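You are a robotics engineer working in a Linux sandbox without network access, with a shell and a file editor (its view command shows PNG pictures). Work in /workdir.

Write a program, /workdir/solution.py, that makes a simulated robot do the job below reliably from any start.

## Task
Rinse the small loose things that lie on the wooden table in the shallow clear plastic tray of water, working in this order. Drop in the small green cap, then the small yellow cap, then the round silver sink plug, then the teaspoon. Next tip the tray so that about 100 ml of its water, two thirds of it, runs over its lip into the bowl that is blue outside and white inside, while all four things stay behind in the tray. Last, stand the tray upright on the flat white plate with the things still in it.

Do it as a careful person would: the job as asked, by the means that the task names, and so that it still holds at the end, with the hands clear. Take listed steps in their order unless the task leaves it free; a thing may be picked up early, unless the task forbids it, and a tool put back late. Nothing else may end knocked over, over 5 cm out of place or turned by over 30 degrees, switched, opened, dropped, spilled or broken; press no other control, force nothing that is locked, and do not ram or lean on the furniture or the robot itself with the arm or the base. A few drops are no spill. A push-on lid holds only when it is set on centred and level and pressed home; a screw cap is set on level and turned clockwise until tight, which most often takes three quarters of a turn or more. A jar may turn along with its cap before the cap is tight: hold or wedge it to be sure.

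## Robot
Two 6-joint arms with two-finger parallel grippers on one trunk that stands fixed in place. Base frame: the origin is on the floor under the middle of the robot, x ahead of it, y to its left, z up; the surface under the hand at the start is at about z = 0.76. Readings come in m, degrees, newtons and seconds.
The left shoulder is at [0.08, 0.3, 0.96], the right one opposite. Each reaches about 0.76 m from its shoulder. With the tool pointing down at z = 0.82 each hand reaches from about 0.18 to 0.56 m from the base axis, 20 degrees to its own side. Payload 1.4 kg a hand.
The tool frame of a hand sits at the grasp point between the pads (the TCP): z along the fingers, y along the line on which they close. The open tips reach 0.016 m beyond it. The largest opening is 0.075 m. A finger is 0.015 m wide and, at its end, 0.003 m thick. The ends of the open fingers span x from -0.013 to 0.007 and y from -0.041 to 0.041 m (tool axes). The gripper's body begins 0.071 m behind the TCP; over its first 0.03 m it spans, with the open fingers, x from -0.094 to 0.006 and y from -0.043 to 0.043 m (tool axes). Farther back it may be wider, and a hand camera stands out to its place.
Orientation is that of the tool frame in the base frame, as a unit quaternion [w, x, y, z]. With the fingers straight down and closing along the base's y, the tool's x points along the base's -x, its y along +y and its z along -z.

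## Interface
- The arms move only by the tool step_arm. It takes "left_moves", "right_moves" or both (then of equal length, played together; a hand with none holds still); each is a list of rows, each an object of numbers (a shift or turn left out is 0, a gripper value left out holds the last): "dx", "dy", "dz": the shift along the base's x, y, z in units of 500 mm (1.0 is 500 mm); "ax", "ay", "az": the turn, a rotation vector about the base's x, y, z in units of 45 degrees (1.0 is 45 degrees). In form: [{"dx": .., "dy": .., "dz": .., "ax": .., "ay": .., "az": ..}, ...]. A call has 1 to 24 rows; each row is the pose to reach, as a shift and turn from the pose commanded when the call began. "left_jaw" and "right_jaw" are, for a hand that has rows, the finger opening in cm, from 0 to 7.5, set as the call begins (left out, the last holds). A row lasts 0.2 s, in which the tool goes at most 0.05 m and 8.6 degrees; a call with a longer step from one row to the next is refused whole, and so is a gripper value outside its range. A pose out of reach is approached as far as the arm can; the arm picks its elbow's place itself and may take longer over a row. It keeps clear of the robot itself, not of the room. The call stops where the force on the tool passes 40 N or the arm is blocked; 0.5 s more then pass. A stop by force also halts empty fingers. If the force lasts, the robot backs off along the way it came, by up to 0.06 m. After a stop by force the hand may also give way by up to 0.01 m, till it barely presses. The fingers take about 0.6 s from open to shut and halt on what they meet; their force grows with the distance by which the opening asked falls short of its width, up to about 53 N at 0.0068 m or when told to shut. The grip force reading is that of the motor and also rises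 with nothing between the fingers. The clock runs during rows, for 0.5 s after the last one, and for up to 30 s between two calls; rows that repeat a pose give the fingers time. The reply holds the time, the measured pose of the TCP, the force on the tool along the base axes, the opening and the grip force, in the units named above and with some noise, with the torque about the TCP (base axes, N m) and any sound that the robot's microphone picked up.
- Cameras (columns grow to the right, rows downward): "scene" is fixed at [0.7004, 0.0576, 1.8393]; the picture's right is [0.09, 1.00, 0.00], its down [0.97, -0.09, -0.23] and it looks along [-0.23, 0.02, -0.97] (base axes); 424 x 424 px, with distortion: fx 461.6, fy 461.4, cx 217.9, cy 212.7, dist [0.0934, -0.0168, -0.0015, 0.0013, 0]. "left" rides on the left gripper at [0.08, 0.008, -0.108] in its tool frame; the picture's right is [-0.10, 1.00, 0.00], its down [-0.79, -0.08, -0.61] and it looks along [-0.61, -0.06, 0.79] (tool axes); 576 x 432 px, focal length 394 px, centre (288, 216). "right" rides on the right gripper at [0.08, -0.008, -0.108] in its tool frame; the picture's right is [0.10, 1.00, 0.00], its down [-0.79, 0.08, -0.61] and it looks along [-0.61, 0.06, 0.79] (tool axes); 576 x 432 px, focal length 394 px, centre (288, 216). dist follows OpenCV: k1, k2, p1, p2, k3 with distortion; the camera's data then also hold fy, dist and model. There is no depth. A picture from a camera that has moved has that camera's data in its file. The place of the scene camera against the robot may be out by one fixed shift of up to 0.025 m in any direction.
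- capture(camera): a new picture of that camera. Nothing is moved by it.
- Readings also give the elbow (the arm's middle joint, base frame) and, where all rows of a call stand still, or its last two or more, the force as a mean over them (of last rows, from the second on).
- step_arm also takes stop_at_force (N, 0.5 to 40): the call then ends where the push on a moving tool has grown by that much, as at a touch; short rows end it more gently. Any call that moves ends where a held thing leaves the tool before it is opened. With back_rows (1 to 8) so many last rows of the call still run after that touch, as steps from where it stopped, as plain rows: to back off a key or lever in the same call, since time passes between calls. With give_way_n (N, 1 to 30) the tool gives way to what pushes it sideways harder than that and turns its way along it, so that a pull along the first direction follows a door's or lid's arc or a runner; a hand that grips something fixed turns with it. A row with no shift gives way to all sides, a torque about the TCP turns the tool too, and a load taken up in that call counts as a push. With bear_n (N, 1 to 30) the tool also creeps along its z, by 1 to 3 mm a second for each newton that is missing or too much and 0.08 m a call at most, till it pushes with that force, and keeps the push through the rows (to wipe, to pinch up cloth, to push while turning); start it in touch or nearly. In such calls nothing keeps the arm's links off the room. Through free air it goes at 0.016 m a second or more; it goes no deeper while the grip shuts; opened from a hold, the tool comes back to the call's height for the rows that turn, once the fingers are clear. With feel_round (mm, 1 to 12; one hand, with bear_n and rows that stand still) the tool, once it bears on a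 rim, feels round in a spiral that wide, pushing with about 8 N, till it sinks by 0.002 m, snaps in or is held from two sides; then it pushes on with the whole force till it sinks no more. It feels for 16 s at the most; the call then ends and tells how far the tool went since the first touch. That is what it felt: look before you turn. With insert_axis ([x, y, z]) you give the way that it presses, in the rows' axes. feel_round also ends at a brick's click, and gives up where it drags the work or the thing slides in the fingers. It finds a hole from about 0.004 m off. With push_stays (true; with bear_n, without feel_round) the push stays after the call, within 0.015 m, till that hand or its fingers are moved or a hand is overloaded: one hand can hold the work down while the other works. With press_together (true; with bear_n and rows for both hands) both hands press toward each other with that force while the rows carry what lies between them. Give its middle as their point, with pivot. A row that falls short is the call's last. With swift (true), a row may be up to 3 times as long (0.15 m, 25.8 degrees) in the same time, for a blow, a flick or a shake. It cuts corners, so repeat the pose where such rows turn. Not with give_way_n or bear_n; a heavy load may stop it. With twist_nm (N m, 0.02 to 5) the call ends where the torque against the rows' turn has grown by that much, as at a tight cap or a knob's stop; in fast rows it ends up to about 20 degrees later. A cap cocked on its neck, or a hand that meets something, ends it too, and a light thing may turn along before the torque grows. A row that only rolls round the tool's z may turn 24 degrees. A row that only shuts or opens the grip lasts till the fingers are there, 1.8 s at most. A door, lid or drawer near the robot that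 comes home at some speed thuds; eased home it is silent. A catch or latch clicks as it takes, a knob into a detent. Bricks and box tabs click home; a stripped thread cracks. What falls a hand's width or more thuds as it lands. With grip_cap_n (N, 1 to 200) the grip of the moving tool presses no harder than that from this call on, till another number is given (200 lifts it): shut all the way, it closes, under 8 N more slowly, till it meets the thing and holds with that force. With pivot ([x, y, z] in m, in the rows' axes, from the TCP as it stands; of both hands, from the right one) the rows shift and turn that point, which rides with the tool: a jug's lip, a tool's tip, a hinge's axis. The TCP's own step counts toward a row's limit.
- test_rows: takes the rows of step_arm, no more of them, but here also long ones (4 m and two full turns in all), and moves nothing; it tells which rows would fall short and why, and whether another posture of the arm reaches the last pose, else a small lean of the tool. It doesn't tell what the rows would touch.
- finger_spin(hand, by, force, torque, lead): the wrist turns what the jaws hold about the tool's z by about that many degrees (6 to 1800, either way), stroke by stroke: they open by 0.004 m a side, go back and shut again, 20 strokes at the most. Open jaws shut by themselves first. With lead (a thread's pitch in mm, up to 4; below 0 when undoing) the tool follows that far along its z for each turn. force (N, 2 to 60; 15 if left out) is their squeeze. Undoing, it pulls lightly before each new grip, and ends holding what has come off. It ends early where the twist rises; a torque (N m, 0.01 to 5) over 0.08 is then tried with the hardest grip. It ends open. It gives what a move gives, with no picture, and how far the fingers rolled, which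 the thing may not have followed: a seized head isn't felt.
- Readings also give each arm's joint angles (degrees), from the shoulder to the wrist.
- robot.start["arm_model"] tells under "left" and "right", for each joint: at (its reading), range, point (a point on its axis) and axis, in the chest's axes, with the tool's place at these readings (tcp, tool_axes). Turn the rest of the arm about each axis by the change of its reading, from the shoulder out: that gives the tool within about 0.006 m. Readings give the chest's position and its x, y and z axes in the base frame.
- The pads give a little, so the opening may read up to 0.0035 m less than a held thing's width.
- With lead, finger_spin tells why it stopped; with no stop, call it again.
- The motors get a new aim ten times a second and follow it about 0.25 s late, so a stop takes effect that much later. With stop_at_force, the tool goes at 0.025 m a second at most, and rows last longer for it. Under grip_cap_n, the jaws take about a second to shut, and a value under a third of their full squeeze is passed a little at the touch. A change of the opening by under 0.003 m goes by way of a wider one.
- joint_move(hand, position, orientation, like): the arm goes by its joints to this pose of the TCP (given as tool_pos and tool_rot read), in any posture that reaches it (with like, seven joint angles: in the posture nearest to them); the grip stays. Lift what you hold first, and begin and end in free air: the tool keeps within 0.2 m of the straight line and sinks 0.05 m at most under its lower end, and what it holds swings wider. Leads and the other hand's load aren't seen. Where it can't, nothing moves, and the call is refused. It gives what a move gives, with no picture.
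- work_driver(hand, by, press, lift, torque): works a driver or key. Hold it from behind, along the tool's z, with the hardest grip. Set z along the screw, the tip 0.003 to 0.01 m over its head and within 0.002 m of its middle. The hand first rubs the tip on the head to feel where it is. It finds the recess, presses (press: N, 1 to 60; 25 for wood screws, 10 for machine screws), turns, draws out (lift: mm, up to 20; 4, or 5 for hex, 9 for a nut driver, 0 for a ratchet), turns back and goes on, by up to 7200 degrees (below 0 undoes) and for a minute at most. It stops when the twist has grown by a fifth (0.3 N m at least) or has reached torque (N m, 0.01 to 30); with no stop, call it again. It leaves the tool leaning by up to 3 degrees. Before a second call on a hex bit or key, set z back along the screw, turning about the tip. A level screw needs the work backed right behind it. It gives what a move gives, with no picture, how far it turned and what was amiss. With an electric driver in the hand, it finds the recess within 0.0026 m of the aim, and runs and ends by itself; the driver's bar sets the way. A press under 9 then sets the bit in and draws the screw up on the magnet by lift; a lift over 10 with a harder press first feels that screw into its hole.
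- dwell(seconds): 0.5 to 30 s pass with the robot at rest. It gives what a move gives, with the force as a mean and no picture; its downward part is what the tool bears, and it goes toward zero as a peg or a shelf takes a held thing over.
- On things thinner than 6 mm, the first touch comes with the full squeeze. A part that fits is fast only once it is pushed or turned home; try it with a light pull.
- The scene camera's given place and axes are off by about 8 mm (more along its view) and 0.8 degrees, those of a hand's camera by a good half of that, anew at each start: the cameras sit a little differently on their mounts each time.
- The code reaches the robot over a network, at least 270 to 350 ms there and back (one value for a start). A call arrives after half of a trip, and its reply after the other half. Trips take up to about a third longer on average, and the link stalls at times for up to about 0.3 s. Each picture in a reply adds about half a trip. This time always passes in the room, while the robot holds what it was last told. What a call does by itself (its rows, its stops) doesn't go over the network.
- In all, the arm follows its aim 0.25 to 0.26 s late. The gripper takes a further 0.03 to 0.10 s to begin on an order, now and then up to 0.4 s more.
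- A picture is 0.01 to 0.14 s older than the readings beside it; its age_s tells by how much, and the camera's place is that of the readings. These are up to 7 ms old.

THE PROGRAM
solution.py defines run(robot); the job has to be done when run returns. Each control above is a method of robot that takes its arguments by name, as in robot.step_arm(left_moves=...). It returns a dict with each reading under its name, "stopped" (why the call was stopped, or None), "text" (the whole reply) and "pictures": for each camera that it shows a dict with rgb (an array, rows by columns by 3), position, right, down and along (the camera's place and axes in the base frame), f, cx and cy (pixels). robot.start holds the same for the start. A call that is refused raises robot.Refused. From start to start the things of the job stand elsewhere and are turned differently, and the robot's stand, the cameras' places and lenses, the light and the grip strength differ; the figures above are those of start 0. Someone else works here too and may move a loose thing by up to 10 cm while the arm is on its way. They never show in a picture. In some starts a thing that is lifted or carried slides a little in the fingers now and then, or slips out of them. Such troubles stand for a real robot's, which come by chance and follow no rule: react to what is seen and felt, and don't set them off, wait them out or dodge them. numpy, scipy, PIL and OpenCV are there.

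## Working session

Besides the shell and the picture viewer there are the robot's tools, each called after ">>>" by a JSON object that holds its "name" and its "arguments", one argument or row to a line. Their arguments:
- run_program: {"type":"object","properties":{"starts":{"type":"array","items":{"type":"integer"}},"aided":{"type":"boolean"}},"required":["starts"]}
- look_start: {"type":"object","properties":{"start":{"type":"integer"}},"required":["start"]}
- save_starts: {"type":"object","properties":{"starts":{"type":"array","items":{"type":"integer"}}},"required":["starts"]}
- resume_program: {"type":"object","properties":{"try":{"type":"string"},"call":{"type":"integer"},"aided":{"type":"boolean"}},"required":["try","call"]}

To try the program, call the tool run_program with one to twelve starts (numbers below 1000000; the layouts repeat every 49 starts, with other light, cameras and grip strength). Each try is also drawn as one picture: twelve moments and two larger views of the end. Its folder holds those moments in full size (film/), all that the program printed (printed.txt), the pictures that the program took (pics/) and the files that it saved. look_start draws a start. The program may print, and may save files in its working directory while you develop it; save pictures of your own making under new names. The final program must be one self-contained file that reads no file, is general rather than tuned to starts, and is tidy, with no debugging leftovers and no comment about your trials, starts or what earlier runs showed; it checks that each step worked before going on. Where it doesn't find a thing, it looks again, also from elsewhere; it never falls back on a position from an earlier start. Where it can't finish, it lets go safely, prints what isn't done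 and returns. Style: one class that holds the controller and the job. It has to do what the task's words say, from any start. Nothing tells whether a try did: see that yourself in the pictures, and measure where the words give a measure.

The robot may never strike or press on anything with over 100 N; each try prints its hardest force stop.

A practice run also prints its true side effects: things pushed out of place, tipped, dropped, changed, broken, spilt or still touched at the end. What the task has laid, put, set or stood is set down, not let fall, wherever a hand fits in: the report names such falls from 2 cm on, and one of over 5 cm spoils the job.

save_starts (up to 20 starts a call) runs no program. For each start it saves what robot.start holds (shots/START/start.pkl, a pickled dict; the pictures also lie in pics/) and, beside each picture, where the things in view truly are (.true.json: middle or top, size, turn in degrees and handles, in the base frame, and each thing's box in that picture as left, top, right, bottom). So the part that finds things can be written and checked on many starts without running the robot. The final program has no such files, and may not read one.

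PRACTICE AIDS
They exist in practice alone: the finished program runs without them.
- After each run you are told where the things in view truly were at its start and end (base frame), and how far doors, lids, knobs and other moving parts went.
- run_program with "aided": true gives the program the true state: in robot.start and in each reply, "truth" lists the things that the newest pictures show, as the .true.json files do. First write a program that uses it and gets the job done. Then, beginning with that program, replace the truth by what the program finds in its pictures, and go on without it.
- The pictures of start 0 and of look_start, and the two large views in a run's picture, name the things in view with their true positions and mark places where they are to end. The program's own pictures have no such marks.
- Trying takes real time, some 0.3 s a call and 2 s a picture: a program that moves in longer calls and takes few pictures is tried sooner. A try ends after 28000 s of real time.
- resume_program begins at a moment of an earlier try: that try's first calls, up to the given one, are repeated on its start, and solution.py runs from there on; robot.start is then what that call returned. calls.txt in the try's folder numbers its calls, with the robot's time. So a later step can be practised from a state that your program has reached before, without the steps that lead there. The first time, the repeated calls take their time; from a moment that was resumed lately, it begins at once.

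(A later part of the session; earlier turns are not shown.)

View /workdir/dev/m.png

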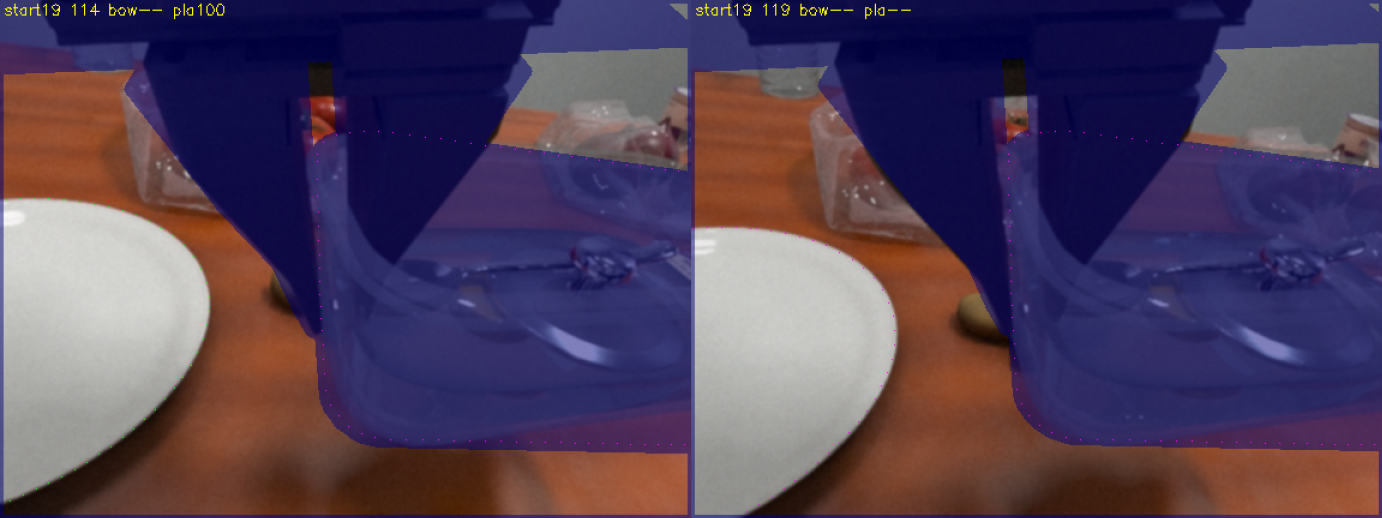

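```bash
cd /workdir && cat dev/build.sh && wc -l src/*.py && cat src/a_head.py src/b_see.py
```

```text
#!/bin/bash
cd /workdir; cat src/[a-z]_*.py > solution.py
if [ -n "$1" ]; then sed "s/^EXTRA, DUMP = .*/EXTRA, DUMP = $1, $2/" dev/logwrap.py >> solution.py; fi
python3 -c "import solution" && wc -l solution.py
  193 src/a_head.py
  295 src/b_see.py
   99 src/c_plan.py
   87 src/d_move.py
  252 src/e_job.py
  926 total
"""Rinse four small things in the tray, pour two thirds of its water into the bowl, stand it on the plate.

One Kalman filter holds the places of the things together with the errors of the arms and cameras,
and is fed with the outlines that the cameras see. Grasps and paths are chosen by trying many
poses against a model of the arm. Poses are 4 x 4 matrices; units are metres and degrees.
"""
from itertools import product, repeat
from types import SimpleNamespace

import cv2
import numpy as np
from scipy.spatial.transform import Rotation


def frame(position=(0, 0, 0), rotation=(0, 0, 0)):
    """Poses from positions and rotation vectors."""
    position, rotation = np.broadcast_arrays(position, rotation)
    pose = np.tile(np.eye(4), position.shape[:-1] + (1, 1))
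    matrices = Rotation.from_rotvec(np.radians(rotation.reshape(-1, 3))).as_matrix()
    pose[..., :3, :3] = matrices.reshape(position.shape + (3,))
    pose[..., :3, 3] = position
    return pose


def shift(x=0.0, y=0.0, z=0.0):
    return frame(position=np.stack(np.broadcast_arrays(x, y, z), -1))


def turn(x=0.0, y=0.0, z=0.0):
    return frame(rotation=np.stack(np.broadcast_arrays(x, y, z), -1))


def aim(heading, tilt, lean=0.0):
    """Fingers pointing down, then tilted toward the heading and leant to its side."""
    return turn(z=heading) @ turn(x=lean) @ turn(y=180 - tilt)


def rotation_of(pose):
    vectors = Rotation.from_matrix(pose[..., :3, :3].reshape(-1, 3, 3)).as_rotvec()
    return np.degrees(vectors).reshape(pose.shape[:-2] + (3,))


def yaw_of(pose):
    return np.degrees(np.arctan2(pose[..., 1, 0], pose[..., 0, 0]))


def heading_of(pose):
    return np.degrees(np.arctan2(-pose[..., 0, 1], pose[..., 1, 1]))


def moved(pose, points):
    return points @ np.swapaxes(pose[..., :3, :3], -1, -2) + pose[..., None, :3, 3]


def grid(*axes):
    """Every combination of the values, as one array for each axis."""
    return np.array(list(product(*axes)), float).T


def rounded(half_x, half_y, radius, z):
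    """Points round a level rectangle with round corners."""
    angle = np.radians(np.arange(2.5, 360, 5))
    c, s = np.cos(angle), np.sin(angle)
    return np.c_[(half_x - radius) * np.sign(c) + radius * c, (half_y - radius) * np.sign(s) + radius * s, 0 * c + z]


def ring(radius, z):
    return rounded(radius, radius, radius, z)


def sample(image, pixels):
    pixels = pixels.astype(np.float32)
    return cv2.remap(image, pixels[..., 0], pixels[..., 1], cv2.INTER_LINEAR)


inv, norm = np.linalg.inv, np.linalg.norm
Hitch = RuntimeError

TABLE = 0.76
GREEN, YELLOW, PLUG, SPOON = SMALL_THINGS = 'green cap', 'yellow cap', 'plug', 'teaspoon'
TRAY, BOWL, PLATE, FINGERS = 'tray', 'bowl', 'plate', 'fingers'
THINGS = YELLOW, GREEN, PLUG, BOWL, PLATE, TRAY, SPOON

# Convex parts whose outlines show in a picture, measured from the middle of each thing's foot.
SHAPE = {
    GREEN: [np.r_[ring(0.0127, 0), ring(0.0127, 0.0085), ring(0.0117, 0.0105)]],
    YELLOW: [np.r_[ring(0.0154, 0), ring(0.0154, 0.0107), ring(0.0144, 0.0127)]],
    PLUG: [np.r_[ring(0.0336, 0.0035), ring(0.0336, 0.0045)]],
    SPOON: [np.r_[grid([-0.07], [-0.0045, 0.0045], [0.003]).T, grid([-0.055], [-0.005, 0.005], [0.001]).T,
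                  grid([0.026], [-0.002, 0.002], [0.0105, 0.0125]).T],
            moved(shift(0.0485, 0, 0.009) @ turn(y=9), np.r_[ring(0.0145, 0), ring(0.008, -0.0065)] * [1.48, 1, 1])],
    TRAY: [np.r_[rounded(0.081, 0.045, 0.027, 0.06), rounded(0.072, 0.0315, 0.016, 0.0035)]],
    BOWL: [ring(0.0737, 0.0676)],
    PLATE: [ring(0.1, 0.019)],
}
HEIGHT = {GREEN: 0.011, YELLOW: 0.013, PLUG: 0.027, SPOON: 0.014, TRAY: 0.061, BOWL: 0.068, PLATE: 0.02}
WIDTH = {GREEN: 0.0265, YELLOW: 0.0306, PLUG: 0.02, SPOON: 0.005, TRAY: 0.006}
SQUEEZE = {GREEN: 20, YELLOW: 20, PLUG: 25, SPOON: 30, TRAY: 200}
# Mixes of red, green and blue in which a thing is brighter than the wood, or than glare on the wood.
METAL, DARKER = (-1.0, 0.5, 0.5), (0.0, 0.0, -0.6)
COLOUR = {
    GREEN: [(-1.0, 1.0, 0.0)], YELLOW: [(-0.3, 1.0, -0.7)], PLUG: [METAL, DARKER], SPOON: [METAL, DARKER],
    TRAY: [(-0.7, 0.1, 0.9), DARKER], BOWL: [(0.0, 1.0, 0.0)], PLATE: [(-0.3, 0.5, 0.5), DARKER],
    FINGERS: [(-0.6, -0.4, 0.0)],
}

SIDE = {'left': 1, 'right': -1}
SHOULDER = {hand: shift(0.06, 0.3 * side, 0.96) for hand, side in SIDE.items()}
UPPER_ARM, FOREARM, FOREARM_BEND, WRIST = 0.264, 0.25224, 13.76, 0.074
JOINT_LOW, JOINT_HIGH = np.array([[-75, -25, 27, -84, -84, -114], [75, 110, 150, 84, 84, 114]])
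# A hand's pose is that of its fingertips, which lie here in the tool frame.
TIPS = shift(0.002, 0, 0.012)
WRIST_TO_TIPS = shift(0.044, 0, 0.1662) @ TIPS
# Sections of a finger from its tip up: z, farthest x, nearest x, thickness.
FINGER = np.array([[0.004, -0.007, 0.003, 0.0025], [-0.012, -0.016, 0.005, 0.0055], [-0.032, -0.031, 0.005, 0.009],
                   [-0.052, -0.052, 0.005, 0.018], [-0.078, -0.092, 0.005, 0.027]])
OPEN = 0.075
REST = {hand: shift(0.27, 0.33 * side, 0.98) @ aim(0, 10) for hand, side in SIDE.items()}
# Degrees by which each joint gives under the full tray, for each metre of lever.
GIVE = np.array([0, 3, 2.6, 16, 19, 6])
CLEAR = TABLE + 0.09
HOVER = shift(z=0.035)
POUR_ML, POUR_ANGLE, ML_PER_DEGREE = 100, 54, 3

# Usual size of the errors that the filter estimates.
SCENE_ERROR = [0.015, 0.015, 0.018, 0.6, 0.6, 0.6]
ARM_ERRORS = {
    'base': [0.009, 0.006, 0.006, 0.3, 0.7, 0.0], 'joints': [0.7, 0.7, 1.0, 3.0, 2.5, 3.0],
    'bend': [0.0, 0.6, 0.3, 0.3, 0.7, 0.5], 'play': [0.08, 0.1, 0.1, 0.2, 0.25, 0.35],
    'mount': [0.003, 0.003, 0.006, 0.5, 0.5, 0.6],
}
NEWLY_FOUND = [0.02, 0.02, 0, 0, 0, 6]
NUDGED = [0.003, 0.003, 0, 0, 0, 2]


def forward(hand, joints):
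    """Pose of the fingertips at these joint angles."""
    q = np.moveaxis(joints, -1, 0)
    slopes = np.radians([q[1], q[1] + q[2] - FOREARM_BEND, q[1] + q[2] + q[3]])
    out, up = (np.tensordot([UPPER_ARM, FOREARM, WRIST], f(slopes), 1) for f in (np.sin, np.cos))
    wrist = SHOULDER[hand] @ turn(z=q[0]) @ shift(0.02 + out, 0, up) @ turn(y=q[1] + q[2] + q[3])
    return wrist @ turn(x=q[4]) @ turn(z=q[5]) @ WRIST_TO_TIPS


def inverse(hand, pose):
    """Joint angles for a pose of the fingertips; a pose too far away gives a straight elbow."""
    wrist = inv(SHOULDER[hand]) @ pose @ inv(WRIST_TO_TIPS)
    x, y, z = np.moveaxis(wrist[..., :3, 3], -1, 0)
    swing = np.arctan2(y, x)
    m = turn(z=-np.degrees(swing)) @ wrist
    pitch = np.arctan2(m[..., 0, 2], m[..., 2, 2]) % (2 * np.pi)
    out, up = np.hypot(x, y) - 0.02 - WRIST * np.sin(pitch), z - WRIST * np.cos(pitch)
    elbow = np.arccos(np.clip((out ** 2 + up ** 2 - UPPER_ARM ** 2 - FOREARM ** 2) / (2 * UPPER_ARM * FOREARM), -1, 1))
    lift = np.arctan2(out, up) - np.arctan2(FOREARM * np.sin(elbow), UPPER_ARM + FOREARM * np.cos(elbow))
    elbow = elbow + np.radians(FOREARM_BEND)
    lean, roll = np.arcsin(np.clip(-m[..., 1, 2], -1, 1)), np.arctan2(m[..., 1, 0], m[..., 1, 1])
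    return np.degrees(np.stack([swing, lift, elbow, pitch - lift - elbow, lean, roll], -1))


def finger(side, opening, sections):
    return np.array([[x, side * (opening / 2 + y), z] for z, far, near, thickness in sections
                     for x, y in ((far, 0), (far, thickness / 2), (near, thickness), (near, 0))])


def tipped(angle):
    """Pose of the tray when it is tipped so far with its lip over the foot of the bowl."""
    return shift(z=np.interp(angle, [0, 30, 45], [0.156, 0.125, 0.115])) @ turn(y=angle) @ shift(-0.081, 0, -0.06)


class Rinser:
    """Controller and job."""

    def __init__(self, robot):
        self.robot = robot
        self.reading = robot.start
        self.command = {hand: self.read_pose(hand) for hand in SIDE}
        self.mount = {hand: inv(self.read_pose(hand)) @ self.given_camera(robot.start['pictures'][hand])
                      for hand in SIDE}
        self.place = {}
        self.holder = {}
        self.in_tray = {}
        self.taken_at = None
        self.bearing = False
        self.doubted = {}
        self.looks_before = {}
        self.poured = 0.0
        self.attempt = 0
        errors = {'scene': SCENE_ERROR, **{name: NEWLY_FOUND for name in THINGS},
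                  **{(hand, part): size for hand in SIDE for part, size in ARM_ERRORS.items()}}
        self.slot = {key: np.arange(6 * i, 6 * i + 6) for i, key in enumerate(errors)}
        self.state = np.zeros(6 * len(errors))
        self.spread = np.diag(np.concatenate(list(errors.values())) ** 2)

    # ------------------------------------------------------------------ what is where

    def read_pose(self, hand):
        w, *xyz = self.reading[hand + '_tool_rot']
        rotation = np.degrees(Rotation.from_quat([*xyz, w]).as_rotvec())
        return frame(self.reading[hand + '_tool_pos'], rotation) @ TIPS

    def opening(self, hand):
        return self.reading[hand + '_opening']

    def error(self, key, state):
        values = state[..., self.slot[key]]
        return frame(values[..., :3], values[..., 3:])

    def joint_error(self, hand, joints, state):
        fixed, play, bend = (state[..., self.slot[hand, part]] for part in ('joints', 'play', 'bend'))
        return fixed + play + bend * np.sin(np.radians(joints))

    def base_error(self, hand, state):
        return SHOULDER[hand] @ self.error((hand, 'base'), state) @ inv(SHOULDER[hand])

    def hand_pose(self, hand, state=None):
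        """Where the fingertips truly are."""
        state = self.state if state is None else state
        joints = inverse(hand, self.read_pose(hand))
        return self.base_error(hand, state) @ forward(hand, joints + self.joint_error(hand, joints, state))

    def joints_for(self, hand, pose):
        """The joint readings at which the fingertips truly have this pose."""
        joints = inverse(hand, inv(self.base_error(hand, self.state)) @ pose)
        return joints - self.joint_error(hand, joints, self.state)

    def pose(self, name, state=None):
        state = self.state if state is None else state
        pose = self.place[name] @ self.error(name, state)
        return self.hand_pose(self.holder[name], state) @ pose if name in self.holder else pose

    def in_hand(self, name):
        return self.place[name] @ self.error(name, self.state)

    def forget(self, key, size):
        slot = self.slot[key]
        self.state[slot] = self.spread[slot] = self.spread[:, slot] = 0
        self.doubt(key, size)

    def doubt(self, key, size):
        self.spread[self.slot[key], self.slot[key]] += np.square(size)

    def put(self, name, pose, size, hand=None):
        """Note that a thing is now at about this pose: in the room, or in the frame of the hand that holds it."""
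        self.holder.pop(name, None)
        self.place[name] = pose
        if hand:
            self.holder[name] = hand
        self.forget(name, size)

    # ------------------------------------------------------------------ seeing

    @staticmethod
    def given_camera(picture):
        axes = Rotation.from_matrix(np.c_[picture['right'], picture['down'], picture['along']])
        return frame(picture['position'], np.degrees(axes.as_rotvec()))

    def camera_pose(self, view, state):
        if view.camera == 'scene':
            return view.given @ self.error('scene', state)
        return self.hand_pose(view.camera, state) @ self.mount[view.camera] @ self.error((view.camera, 'mount'), state)

    def pixels(self, view, points, state=None):
        seen = moved(inv(self.camera_pose(view, self.state if state is None else state)), points)
        x, y = np.moveaxis(seen[..., :2] / np.maximum(seen[..., 2:], 0.01), -1, 0)
        k1, k2, p1, p2, k3 = view.distortion
        r2 = np.minimum(x * x + y * y, 1)
        gain = 1 + r2 * (k1 + r2 * (k2 + r2 * k3)) + 2 * (p1 * y + p2 * x)
        return np.stack([x * gain + p2 * r2, y * gain + p1 * r2], -1) * view.focal + view.centre

    def capture(self, camera):
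        """A new picture, with a mask of what the arms leave free."""
        picture = self.robot.capture(camera=camera)['pictures'][camera]
        view = SimpleNamespace(
            camera=camera, given=self.given_camera(picture), distortion=picture.get('dist', np.zeros(5)),
            focal=np.array([picture['f'], picture.get('fy', picture['f'])]),
            centre=np.array([picture['cx'], picture['cy']]) - 0.5,
            rgb=cv2.GaussianBlur(np.asarray(picture['rgb'], np.float32), (0, 0), 0.7))
        view.free = np.pad(np.ones(np.subtract(view.rgb.shape[:2], 6), np.float32), 3)
        eye = inv(self.camera_pose(view, self.state))
        covers = [moved(self.pose(name), part) for name in self.holder for part in SHAPE[name]]
        for hand in SIDE:
            tips = self.hand_pose(hand)
            if hand == camera:
                self.forget((hand, 'play'), ARM_ERRORS['play'])
                parts = [finger(side, self.opening(hand), FINGER[i:i + 2]) for side in (1, -1) for i in range(4)]
                covers += [moved(tips, part) for part in parts + [grid([-0.096, 0.005], [-0.06, 0.06], [-0.082]).T]]
                continue
            centres, radii = self.arm_balls(hand, tips, self.opening(hand))
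            for pixel, depth, radius in zip(self.pixels(view, centres), moved(eye, centres)[:, 2], radii):
                if depth > 0.08:
                    size = int((radius + 0.008) * view.focal[0] / depth)
                    cv2.circle(view.free, (int(pixel[0]), int(pixel[1])), size, 0, -1)
        for cover in covers:
            hull = cv2.convexHull(self.pixels(view, cover).astype(np.int32))
            cv2.fillConvexPoly(view.free, hull, 0)
            cv2.polylines(view.free, [hull], True, 0, 8)
        return view

    @staticmethod
    def outline(parts, project, count=80):
        """Points of a thing that lie on its outline in a projection, and the outline's outward normals."""
        points, normals = [], []
        for part in parts:
            pixels = project(part)
            corners = cv2.convexHull(pixels.astype(np.float32), returnPoints=False)[:, 0]
            corners = np.r_[corners, corners[0]]
            sides = np.diff(pixels[corners], axis=0)
            run = np.r_[0, np.cumsum(norm(sides, axis=1))]
            at = np.arange(0.5, run[-1], np.clip(6, run[-1] / (4 * count), max(1.5, run[-1] / count)))
            points.append(np.stack([np.interp(at, run, values) for values in part[corners].T], -1))
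            along = sides[np.searchsorted(run, at) - 1]
            normals.append(along[:, ::-1] * [1, -1] / norm(along, axis=1)[:, None])
        return np.concatenate(points), np.concatenate(normals)

    def expect(self, view, name, state):
        """A thing's outline in pixels, its normals, and how each pixel moves with the state."""
        states = state + 1e-4 * np.eye(len(state) + 1, len(state), -1)
        if name == FINGERS:
            poses = self.hand_pose(view.camera, states)
            parts = [finger(side, self.opening(view.camera), FINGER[:2]) for side in (1, -1)]
        else:
            poses, parts = self.pose(name, states), SHAPE[name]
        points, normals = self.outline(parts, lambda part: self.pixels(view, moved(poses[0], part), state))
        if name == FINGERS:
            true_edge = points[:, 2] > FINGER[1, 0] + 1e-4
            points, normals = points[true_edge], normals[true_edge]
        pixels = self.pixels(view, moved(poses, points), states)
        return pixels[0], normals, np.moveaxis(pixels[1:] - pixels[0], 0, -1) / 1e-4

    def track(self, view, name):
        """Match a thing's outline near where it is expected, and learn from it.

        Gives the share of the visible outline that matched: 0 if it isn't there, None if it is out of sight.
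        """
        def edge(at, step):
            change = sample(view.rgb, at - step) - sample(view.rgb, at + step)
            return (change @ np.float32(COLOUR[name]).T).max(-1)

        free, grain = np.ones_like(view.free), 1.0
        if name != FINGERS:
            distance = norm((self.camera_pose(view, self.state) - self.pose(name))[:3, 3])
            free, grain = view.free, max(1.0, 0.0008 * view.focal[0] / distance)
        pixels, normals, slopes = self.expect(view, name, self.state)
        whole = min(len(pixels), 120)
        sizes, axes = np.linalg.eigh(self.spread)
        root = axes * np.sqrt(np.maximum(sizes, 0))
        modes = root @ np.linalg.svd(slopes.reshape(-1, len(root)) @ root, full_matrices=False)[2][:6].T
        doubt = norm(slopes @ modes) / np.sqrt(len(pixels)) / grain
        least = np.interp(doubt, [6, 15], [0.25, 0.55])
        if sample(free, pixels[None]).sum() < (least + 0.1) * whole:
            return None

        # Try many states within the uncertainty, closing in on the one whose outline fits best.
        draws, best = np.random.default_rng(0).standard_normal((3000, 6)), np.zeros(6)
        for scale, count in ((1.5, 3000), (0.5, 800), (0.17, 400), (0.06, 200)):
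            trials = best + scale * draws[:count]
            at = pixels + np.moveaxis(slopes @ modes @ trials.T, -1, 0)
            strength = np.clip(edge(at, grain * normals * np.clip(0.15 * scale * doubt, 1.5, 4)) / 25, -0.5, 1)
            shown = sample(free, at)
            scores = (strength * shown).sum(1) / np.maximum(shown.sum(1), 1.6 * least * whole)
            best = trials[(scores - 0.005 * (trials ** 2).sum(1)).argmax()]

        # Then pull each point to the edge next to it, in ever narrower bands.
        state = self.state + modes @ best
        for band in (4, 3, 2, 2):
            pixels, normals, slopes = self.expect(view, name, state)
            steps = np.arange(-band, band + 0.1, 0.125)
            across = pixels[:, None] + grain * normals[:, None] * steps[:, None]
            strength = edge(across, grain ** 0.5 * normals[:, None])
            gaps = steps[strength.argmax(1)]
            shown = sample(free, across).min(1) > 0.99
            found = shown & (strength.max(1) > 8) & (abs(gaps) < band)
            if found.sum() < max((least + 0.2) * shown.sum(), least * whole):
                return 0.0
            gaps, normals = gaps[found], normals[found]
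            rows = np.einsum('ni,nij->nj', normals, slopes[found]) / grain
            noise = np.diag(0.5 + band / 4 + 8 * (gaps / band) ** 2) + 0.12 + 0.08 * normals @ normals.T
            weights = inv(rows @ self.spread @ rows.T + noise * (4 if name in (SPOON, TRAY) else 1))
            pull = rows.T @ weights @ (gaps + rows @ (state - self.state))
            state = self.state + self.spread @ pull
        if pull @ self.spread @ pull > 25:
            return 0.0
        spread = self.spread - self.spread @ rows.T @ weights @ rows @ self.spread
        self.state, self.spread = state, (spread + spread.T) / 2
        return found.sum() / shown.sum()

    def observe(self, view, names):
        """Track things in one view, dropping a match that spoils the others. Gives each one's result."""
        before, tries = (self.state, self.spread), []
        for left_out in (None, *names):
            if left_out and not tries[0][0][left_out]:
                continue
            self.state, self.spread = before
            matches = {name: None if name == left_out else self.track(view, name) for name in names}
            matches = {name: match or self.track(view, name) for name, match in matches.items()}
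            tries.append((matches, self.state, self.spread))
            if 0 not in matches.values():
                break
        matches, self.state, self.spread = max(tries, key=lambda attempt: sum(filter(None, attempt[0].values())))
        return matches

    @staticmethod
    def evidence(name, plan, directions):
        """Maps of a top view: edges facing each direction, what looks like the thing, and bare table."""
        red, green, blue = np.moveaxis(plan, -1, 0)
        wood = cv2.erode(np.uint8((red > 1.5 * green) & (green > blue) & (red > 60)), np.ones((7, 7)))
        table, wood_red = np.zeros_like(wood), 255
        if wood.any():
            cv2.fillConvexPoly(table, cv2.convexHull(cv2.findNonZero(wood)), 1)
            wood_red = np.median(red[wood > 0])
        stands_out = norm(plan - cv2.medianBlur(np.uint8(plan), 17), axis=-1)
        warm = blue > 2 * green - red - 12
        bare = table * (((red > 1.35 * green) | (red > wood_red)) & warm)
        if name == GREEN:
            like = (green > 1.1 * red) & (green > 1.05 * blue) & (green > 0.35 * wood_red)
        elif name == YELLOW:
            like = (blue < 0.7 * green) & (green > 0.6 * red) & (red > 0.9 * wood_red)
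        elif name == SPOON:
            like, bare = (stands_out > 12) & (red < 1.8 * green), bare * (stands_out < 0.2 * red)
        else:
            like = (plan.min(2) > 0.5 * plan.max(2)) & (green > 0.3 * wood_red) & (warm | (name != TRAY))

        edges = np.zeros((len(directions),) + red.shape, np.float32)
        for mix in COLOUR[name]:
            bright = plan @ np.float32(mix)
            slope, broad = (np.stack(np.gradient(image)) for image in (bright, cv2.GaussianBlur(bright, (0, 0), 3)))
            heading = slope / (norm(slope, axis=0) + 1e-3)
            crisp = np.clip(((slope - broad) * heading).sum(0) / 2.5 - 0.3, 0, 1)
            edges = np.maximum(edges, crisp * (8 * np.tensordot(-directions, heading, 1) - 7))
        slack = np.ones((2, 2) if name in SMALL_THINGS else (3, 3))
        return [cv2.blur(cv2.dilate(layer, slack), (2, 2), anchor=(0, 0)) for layer in edges], like * cv2.dilate(table, np.ones((21, 21))), bare

    def search(self, view, name):
        """Best match for a thing anywhere within the arms' reach: a score of up to one, and its pose."""
        step, corner, border = 0.002, np.array([0.16, -0.64]), 60
        everything = np.concatenate(SHAPE[name])
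        cells = np.moveaxis(np.mgrid[:425, :670], 0, -1) * step + corner
        pixels = self.pixels(view, np.insert(cells, 2, TABLE + everything[abs(everything[:, 1]).argmax(), 2], -1))
        directions = np.float32(turn(z=np.arange(0, 360, 15))[:, :2, 0])
        free = sample(view.free, pixels)
        edges, like, bare = (free * layer for layer in self.evidence(name, sample(view.rgb, pixels), directions))
        cells = cells[border:-border, border:-border]
        distance = np.minimum(*(norm(cells - base[:2, 3], axis=-1) for base in SHOULDER.values()))
        allowed = np.float32(np.clip(((0.95 if name == PLATE else 0.84) - distance) / 0.16, 0, 1))
        for other in set(self.place) - {name, SPOON, *self.holder}:
            local = (cells - self.pose(other)[:2, 3]) @ self.pose(other)[:2, :2]
            allowed *= norm(local / SHAPE[other][0][:, :2].max(0), axis=-1) > 1.1

        def mean_at(layers, spots):
            (rows, columns), spots = allowed.shape, np.round(spots / step).astype(int) + border
            return sum(layer[i:i + rows, j:j + columns] for layer, (i, j) in zip(layers, spots)) / len(spots)

        points, normals = self.outline(SHAPE[name], lambda part: part[:, :2] / step, 40)
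        best = 0.0, None
        for yaw in {TRAY: range(0, 180, 4), SPOON: range(0, 360, 3)}.get(name, [0]):
            flat = turn(z=yaw)[:2, :2].T
            spots, out = points[:, :2] @ flat, normals @ flat
            on_edge, outside = [], []
            for quarter in turn(z=yaw + np.arange(45, 360, 90))[:, :2, 0]:
                part = out @ quarter > 0.7
                on_edge.append(mean_at([edges[k] for k in (out[part] @ directions.T).argmax(1)], spots[part]))
                outside.append(mean_at(repeat(bare), (spots + out * 0.014)[part][::2]))
            on_edge, outside = (0.7 * np.mean(maps, 0) + 0.3 * np.min(maps, 0) for maps in (on_edge, outside))
            inside = mean_at(repeat(like), (spots - out * (0.003 if name == SPOON else 0.009))[::3])
            outside += 0.15 if name in SMALL_THINGS else 0.45
            scores = allowed * on_edge * np.minimum(inside + 0.15, 1) * np.minimum(outside, 1)
            cell = np.unravel_index(scores.argmax(), scores.shape)
            if scores[cell] > best[0]:
                best = scores[cell], shift(*cells[cell], TABLE) @ turn(z=yaw)
        return best

    @staticmethod
    def arm_balls(hand, pose, opening):
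        """Balls that together fill the hand, its camera and the forearm: centres and radii."""
        balls = []
        for z in (0.003, -0.003, -0.01, -0.018, -0.027, -0.038, -0.052, -0.07):
            far, near, thickness = (np.interp(-z, -FINGER[:, 0], column) for column in FINGER.T[1:])
            r = thickness / 2
            balls += [(x, side * (opening / 2 + r), z, r) for x in np.linspace(far + r, near - r, 3) for side in (1, -1)]
        balls += [(x, y, -0.095, 0.018) for x in (-0.08, -0.046, -0.012) for y in (-0.04, -0.013, 0.013, 0.04)]
        balls += [(-0.046, 0, z, 0.038) for z in (-0.135, -0.16, -0.19)]
        balls += [(x, 0, -0.134, 0.01) for x in (0.01, 0.03, 0.05, 0.07)] + [(0.087, 0.008 * SIDE[hand], -0.134, 0.02)]
        balls = np.array(balls)
        q = np.moveaxis(inverse(hand, pose), -1, 0)
        elbow = SHOULDER[hand] @ turn(z=q[0]) @ shift(0.02) @ turn(y=q[1]) @ shift(z=UPPER_ARM) @ turn(y=q[2])
        forearm = moved(elbow, grid([-0.06], [0], np.linspace(0.03, 0.245, 6)).T)
        return np.concatenate([moved(pose, balls[:, :3]), forearm], -2), np.r_[balls[:, 3], [0.04] * 6]
```

```bash
cd /workdir && cat src/c_plan.py src/d_move.py
```

```text
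    # ------------------------------------------------------------------ choosing poses

    def distance_from(self, name, points):
        """Distance of points from a standing thing; of the tray, from its walls."""
        half = np.concatenate(SHAPE[name])[:, :2].max(0)
        corner = 0.027 if name == TRAY else half.min()
        local = moved(inv(self.pose(name)), points)
        beyond, over = abs(local[..., :2]) - half + corner, local[..., 2] - HEIGHT[name]
        aside = norm(np.maximum(beyond, 0), axis=-1) + np.minimum(beyond.max(-1), 0) - corner
        if name == TRAY:
            aside = abs(aside + 0.003 - 0.1 * np.minimum(over, 0)) - 0.003
        return np.hypot(np.maximum(aside, 0), np.maximum(over, 0))

    def strain(self, hand, poses, opening, handled=None):
        """Cost of hand poses: it grows toward a joint's end or an obstacle, and is infinite beyond."""
        joints = self.joints_for(hand, poses)
        margins = np.minimum(joints - JOINT_LOW, JOINT_HIGH - joints)
        within = margins.min(-1) > 0
        costs = np.where(within, np.exp(-abs(margins) / 8).sum(-1), np.inf)
        if within.any():
            centres, radii = self.arm_balls(hand, poses[within], opening)
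            gaps = [self.distance_from(name, centres) for name in self.place if name != handled]
            gaps = (np.array([np.where(radii > 0.008, centres[..., 2] - TABLE, 1), *gaps]) - 1.2 * radii).min(-1)
            costs[within] += np.where(gaps > 0, 2 * np.exp(-abs(gaps) / 0.006), np.inf).sum(0)
        return costs

    @staticmethod
    def grips(name):
        """Ways to hold a thing, as poses of the hand in the thing's frame, and their costs."""
        if name == TRAY:
            heading, tilt = grid([-90, 90], [0, 15, 28, 36, 44])
            over_rim = shift(-0.078, 0, 0.06) @ turn(y=-11) @ turn(z=heading)
            return over_rim @ shift((tilt - 15) * 0.0004, 0, -0.022) @ aim(0, tilt), ((tilt - 20) / 35) ** 2
        if name == SPOON:
            heading, tilt, lean = grid([0, 180], [0, 15, 28, 38], [-24, -12, 0, 12, 24])
            poses = shift(0.003, 0, 0.006 + abs(lean) * 0.00008) @ aim(heading, tilt, lean)
            return poses, ((tilt - 15) / 60) ** 2 + (lean / 25) ** 2
        tilt = np.array([0, 10, 20, 28, 35, 41, 46, 49])
        return shift(z=0.018 if name == PLUG else 0.006) @ aim(0, tilt), ((tilt - 15) / 50) ** 2

    def pick_poses(self, name):
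        """The poses that a thing can be taken to have: it looks the same, or the fingers turn it so."""
        yaw = np.array({TRAY: [0, 180], SPOON: range(-30, 31, 10)}.get(name, range(0, 360, 10)))
        return (self.pose(name) @ turn(z=yaw))[:, None], (yaw / 25) ** 2 * (name == SPOON)

    def drop_poses(self, name):
        """Poses in the tray from which to let a small thing go."""
        if name == SPOON:
            yaw, side, pitch, roll = grid([0, 180], [-0.017, 0.017], [-10, 0, 10, 20], [-36, -18, 0, 18, 36])
            poses = turn(z=yaw) @ shift(0, side, 0.045 + abs(pitch) * 0.0006) @ turn(y=pitch) @ turn(x=roll)
            toward_plug = self.in_tray.get(PLUG, 0) * np.cos(np.radians(yaw))
            costs = ((pitch - 6) / 25) ** 2 + (roll / 45) ** 2 + np.maximum(toward_plug, 0) / 0.02
        else:
            along, yaw, pitch = grid(np.arange(-3, 4) * 0.015, range(0, 360, 10), [-20, -10, 0, 10])
            poses = shift(along, 0, 0.043 if name == PLUG else 0.038) @ turn(z=yaw) @ turn(y=pitch)
            costs = (pitch / 30) ** 2 + ((along / 0.03) ** 4 if name == PLUG else 0.5 - abs(along) / 0.09)
            costs = costs + sum(abs(along - other) < 0.025 for other in self.in_tray.values())
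        return (self.pose(TRAY) @ poses)[:, None], costs

    def pour_poses(self):
        """Ways round the bowl to tip the tray over it."""
        over_bowl = frame(self.pose(BOWL)[:3, 3]) @ turn(z=np.arange(0, 360, 10))
        return over_bowl[:, None] @ tipped(np.array([0, 30, POUR_ANGLE + 3])), np.zeros(len(over_bowl))

    def plate_poses(self):
        """Poses in which the tray's held end stands on the plate; a raised far end lets the arm reach farther."""
        short, yaw, raised = grid([0, 0.01, 0.02], range(0, 360, 10), [0, 5, 10, 15])
        poses = frame(self.pose(PLATE)[:3, 3]) @ shift(-short, 0, 0.012) @ turn(z=yaw)
        poses = poses @ shift(-0.07) @ turn(y=-raised) @ shift(0.07)
        return poses[:, None], (short / 0.015) ** 2 + (raised / 10) ** 2

    def leg_costs(self, hand, name, grips, leg):
        """Cost of each grip with each way to do one leg of a thing's journey."""
        poses, costs = leg
        return self.strain(hand, poses @ grips[:, None, None], WIDTH[name] + 0.012, name).max(-1) + costs

    def best_grip(self, name, later_legs):
        """The hand and grip that suit a thing's whole journey best, and the hand's pose to take it."""
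        grips, grip_costs = self.grips(name)
        first_leg, choices = self.pick_poses(name), []
        for hand in SIDE:
            first, *later = (self.leg_costs(hand, name, grips, leg) for leg in (first_leg, *later_legs))
            across = SIDE[hand] * (self.pose(name)[1, 3] - later_legs[0][0][..., 1, 3].mean()) < 0
            costs = first + (grip_costs + sum(leg.min(1) for leg in later))[:, None] + 0.6 * (across and name != TRAY)
            costs += np.random.default_rng(self.attempt).random(costs.shape[1]) * 0.4 * max(self.attempt - 1, 0)
            grip, way = np.unravel_index(costs.argmin(), costs.shape)
            choices.append((costs.min(), hand, grips[grip], first_leg[0][way, 0] @ grips[grip]))
        cost, *choice = min(choices, key=lambda choice: choice[0])
        if np.isinf(cost):
            raise Hitch(f'no hand reaches the {name} and the place where it has to go')
        return choice

    def best_way(self, name, leg):
        """The pose in which the held thing best begins a leg of its journey."""
        costs = self.leg_costs(self.holder[name], name, inv(self.in_hand(name))[None], leg)[0]
        if np.isinf(costs.min()):
            raise Hitch(f'the place for the {name} is out of reach')
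        return leg[0][costs.argmin(), 0]

    # ------------------------------------------------------------------ moving

    def send(self, hand, poses, jaw=None, **options):
        """One call of the arm: command these poses of the fingertips, row by row. Gives what stopped it, if anything."""
        start, tools = self.command[hand] @ inv(TIPS), poses @ inv(TIPS)
        rows = np.c_[(tools - start)[:, :3, 3] / 0.5, rotation_of(tools @ inv(start)) / 45]
        options[hand + '_moves'] = [dict(zip(('dx', 'dy', 'dz', 'ax', 'ay', 'az'), row)) for row in rows.tolist()]
        if jaw is not None:
            options[hand + '_jaw'] = 100 * min(jaw, OPEN)
        self.reading = self.robot.step_arm(**options)
        trouble = self.reading['stopped'] or next((key for key in self.reading if 'out of reach' in key), None)
        self.command[hand] = self.read_pose(hand) if trouble else poses[-1]
        return trouble

    def set_jaw(self, hand, jaw, rows=3, **options):
        self.send(hand, np.array([self.command[hand]] * rows), jaw, **options)

    def follow(self, hand, poses, speed=1.0, exact=False, jaw=None):
        """Move the fingertips through these poses. An exact move keeps the command's lead over the soft arm."""
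        joints = self.joints_for(hand, np.reshape(poses, (-1, 4, 4)))
        joints = np.r_[[inverse(hand, self.read_pose(hand))], joints]
        if self.bearing and self.holder.get(TRAY) == hand:
            heights = (forward(hand, joints[:, None] + np.eye(7, 6, -1)) @ self.in_hand(TRAY))[..., 2, 3]
            joints += (1 - self.poured / 280) * GIVE * np.degrees(heights[:, 1:] - heights[:, :1])
        lead = inverse(hand, self.command[hand]) - joints[0]
        joints += lead * np.linspace(1, exact, len(joints))[:, None]
        joints += np.maximum(JOINT_LOW[2] - 3 - joints[:, 2:3], 0) * [0, -0.5, 1, -0.5, 0, 0]

        def along(at):
            return forward(hand, np.stack([np.interp(at, range(len(joints)), angles) for angles in joints.T], -1))

        fine = np.linspace(0, len(joints) - 1, 8 * len(joints) - 7)
        tools = along(fine) @ inv(TIPS)
        steps = inv(tools[:-1]) @ tools[1:]
        rows = np.maximum(norm(steps[:, :3, 3], axis=1) / 0.03, norm(rotation_of(steps), axis=1) / 5.2) / speed
        run = np.r_[0, np.cumsum(rows + 1e-6)]
        calls = int(np.ceil(run[-1] / 23))
        eased = (1 - np.cos(np.linspace(0, np.pi, int(np.ceil(run[-1] / calls)) + 1)[1:])) / 2
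        for call in range(calls):
            at = np.interp((call + np.r_[eased, 1]) / calls * run[-1], run, fine)
            trouble = self.send(hand, along(at), jaw)
            if trouble:
                raise Hitch(trouble)

    def raised(self, hand, poses):
        """These poses, lifted till the hand and its load clear what stands on the table."""
        centres, radii = self.arm_balls(hand, poses, self.opening(hand))
        lowest = (centres[..., 2] - radii).min(-1)
        for name in self.holder:
            corners = moved(poses @ self.in_hand(name), np.concatenate(SHAPE[name]))
            lowest = np.minimum(lowest, corners[..., 2].min(-1))
        return shift(z=np.maximum(CLEAR - lowest, 0)) @ poses

    def pace(self):
        return 0.55 if TRAY in self.holder else 0.8 if self.holder else 1.0

    def rise(self, hand):
        now = self.hand_pose(hand)
        top = self.raised(hand, now)
        if top[2, 3] > now[2, 3] + 0.01:
            self.follow(hand, np.linspace(now, top, 5)[1:], 0.6 * self.pace(), exact=True)

    def travel(self, hand, goal, jaw=None):
        """Rise, then go to a safe height over the goal; the hand turns about the vertical, so a load stays level."""
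        self.rise(hand)
        start, end = self.raised(hand, np.array([self.hand_pose(hand), goal])) @ inv(WRIST_TO_TIPS)
        swing = heading_of(end) - heading_of(start)
        share = np.linspace(0, 1, 13)[1:]
        poses = turn(z=share * swing) @ frame(rotation=np.outer(share, rotation_of(turn(z=-swing) @ end @ inv(start)))) @ start
        poses[:, :3, 3] = start[:3, 3] + np.outer(share, (end - start)[:3, 3])
        self.follow(hand, self.raised(hand, poses @ WRIST_TO_TIPS), self.pace(), jaw=jaw)

    def settle(self, hand, goal, tries=3):
        """Ease the fingertips into a pose close by, making up for the joints' friction. Gives the distance left."""
        for _ in range(tries):
            self.follow(hand, goal, 0.3, exact=True)
            left = norm((self.hand_pose(hand) - goal)[:3, 3])
            if left < 0.002:
                break
        return left

    def rest(self):
        """Take both hands out of the scene camera's way."""
        for hand in SIDE:
            if norm((self.hand_pose(hand) - REST[hand])[:3, 3]) > 0.05:
                self.travel(hand, REST[hand], OPEN)
```

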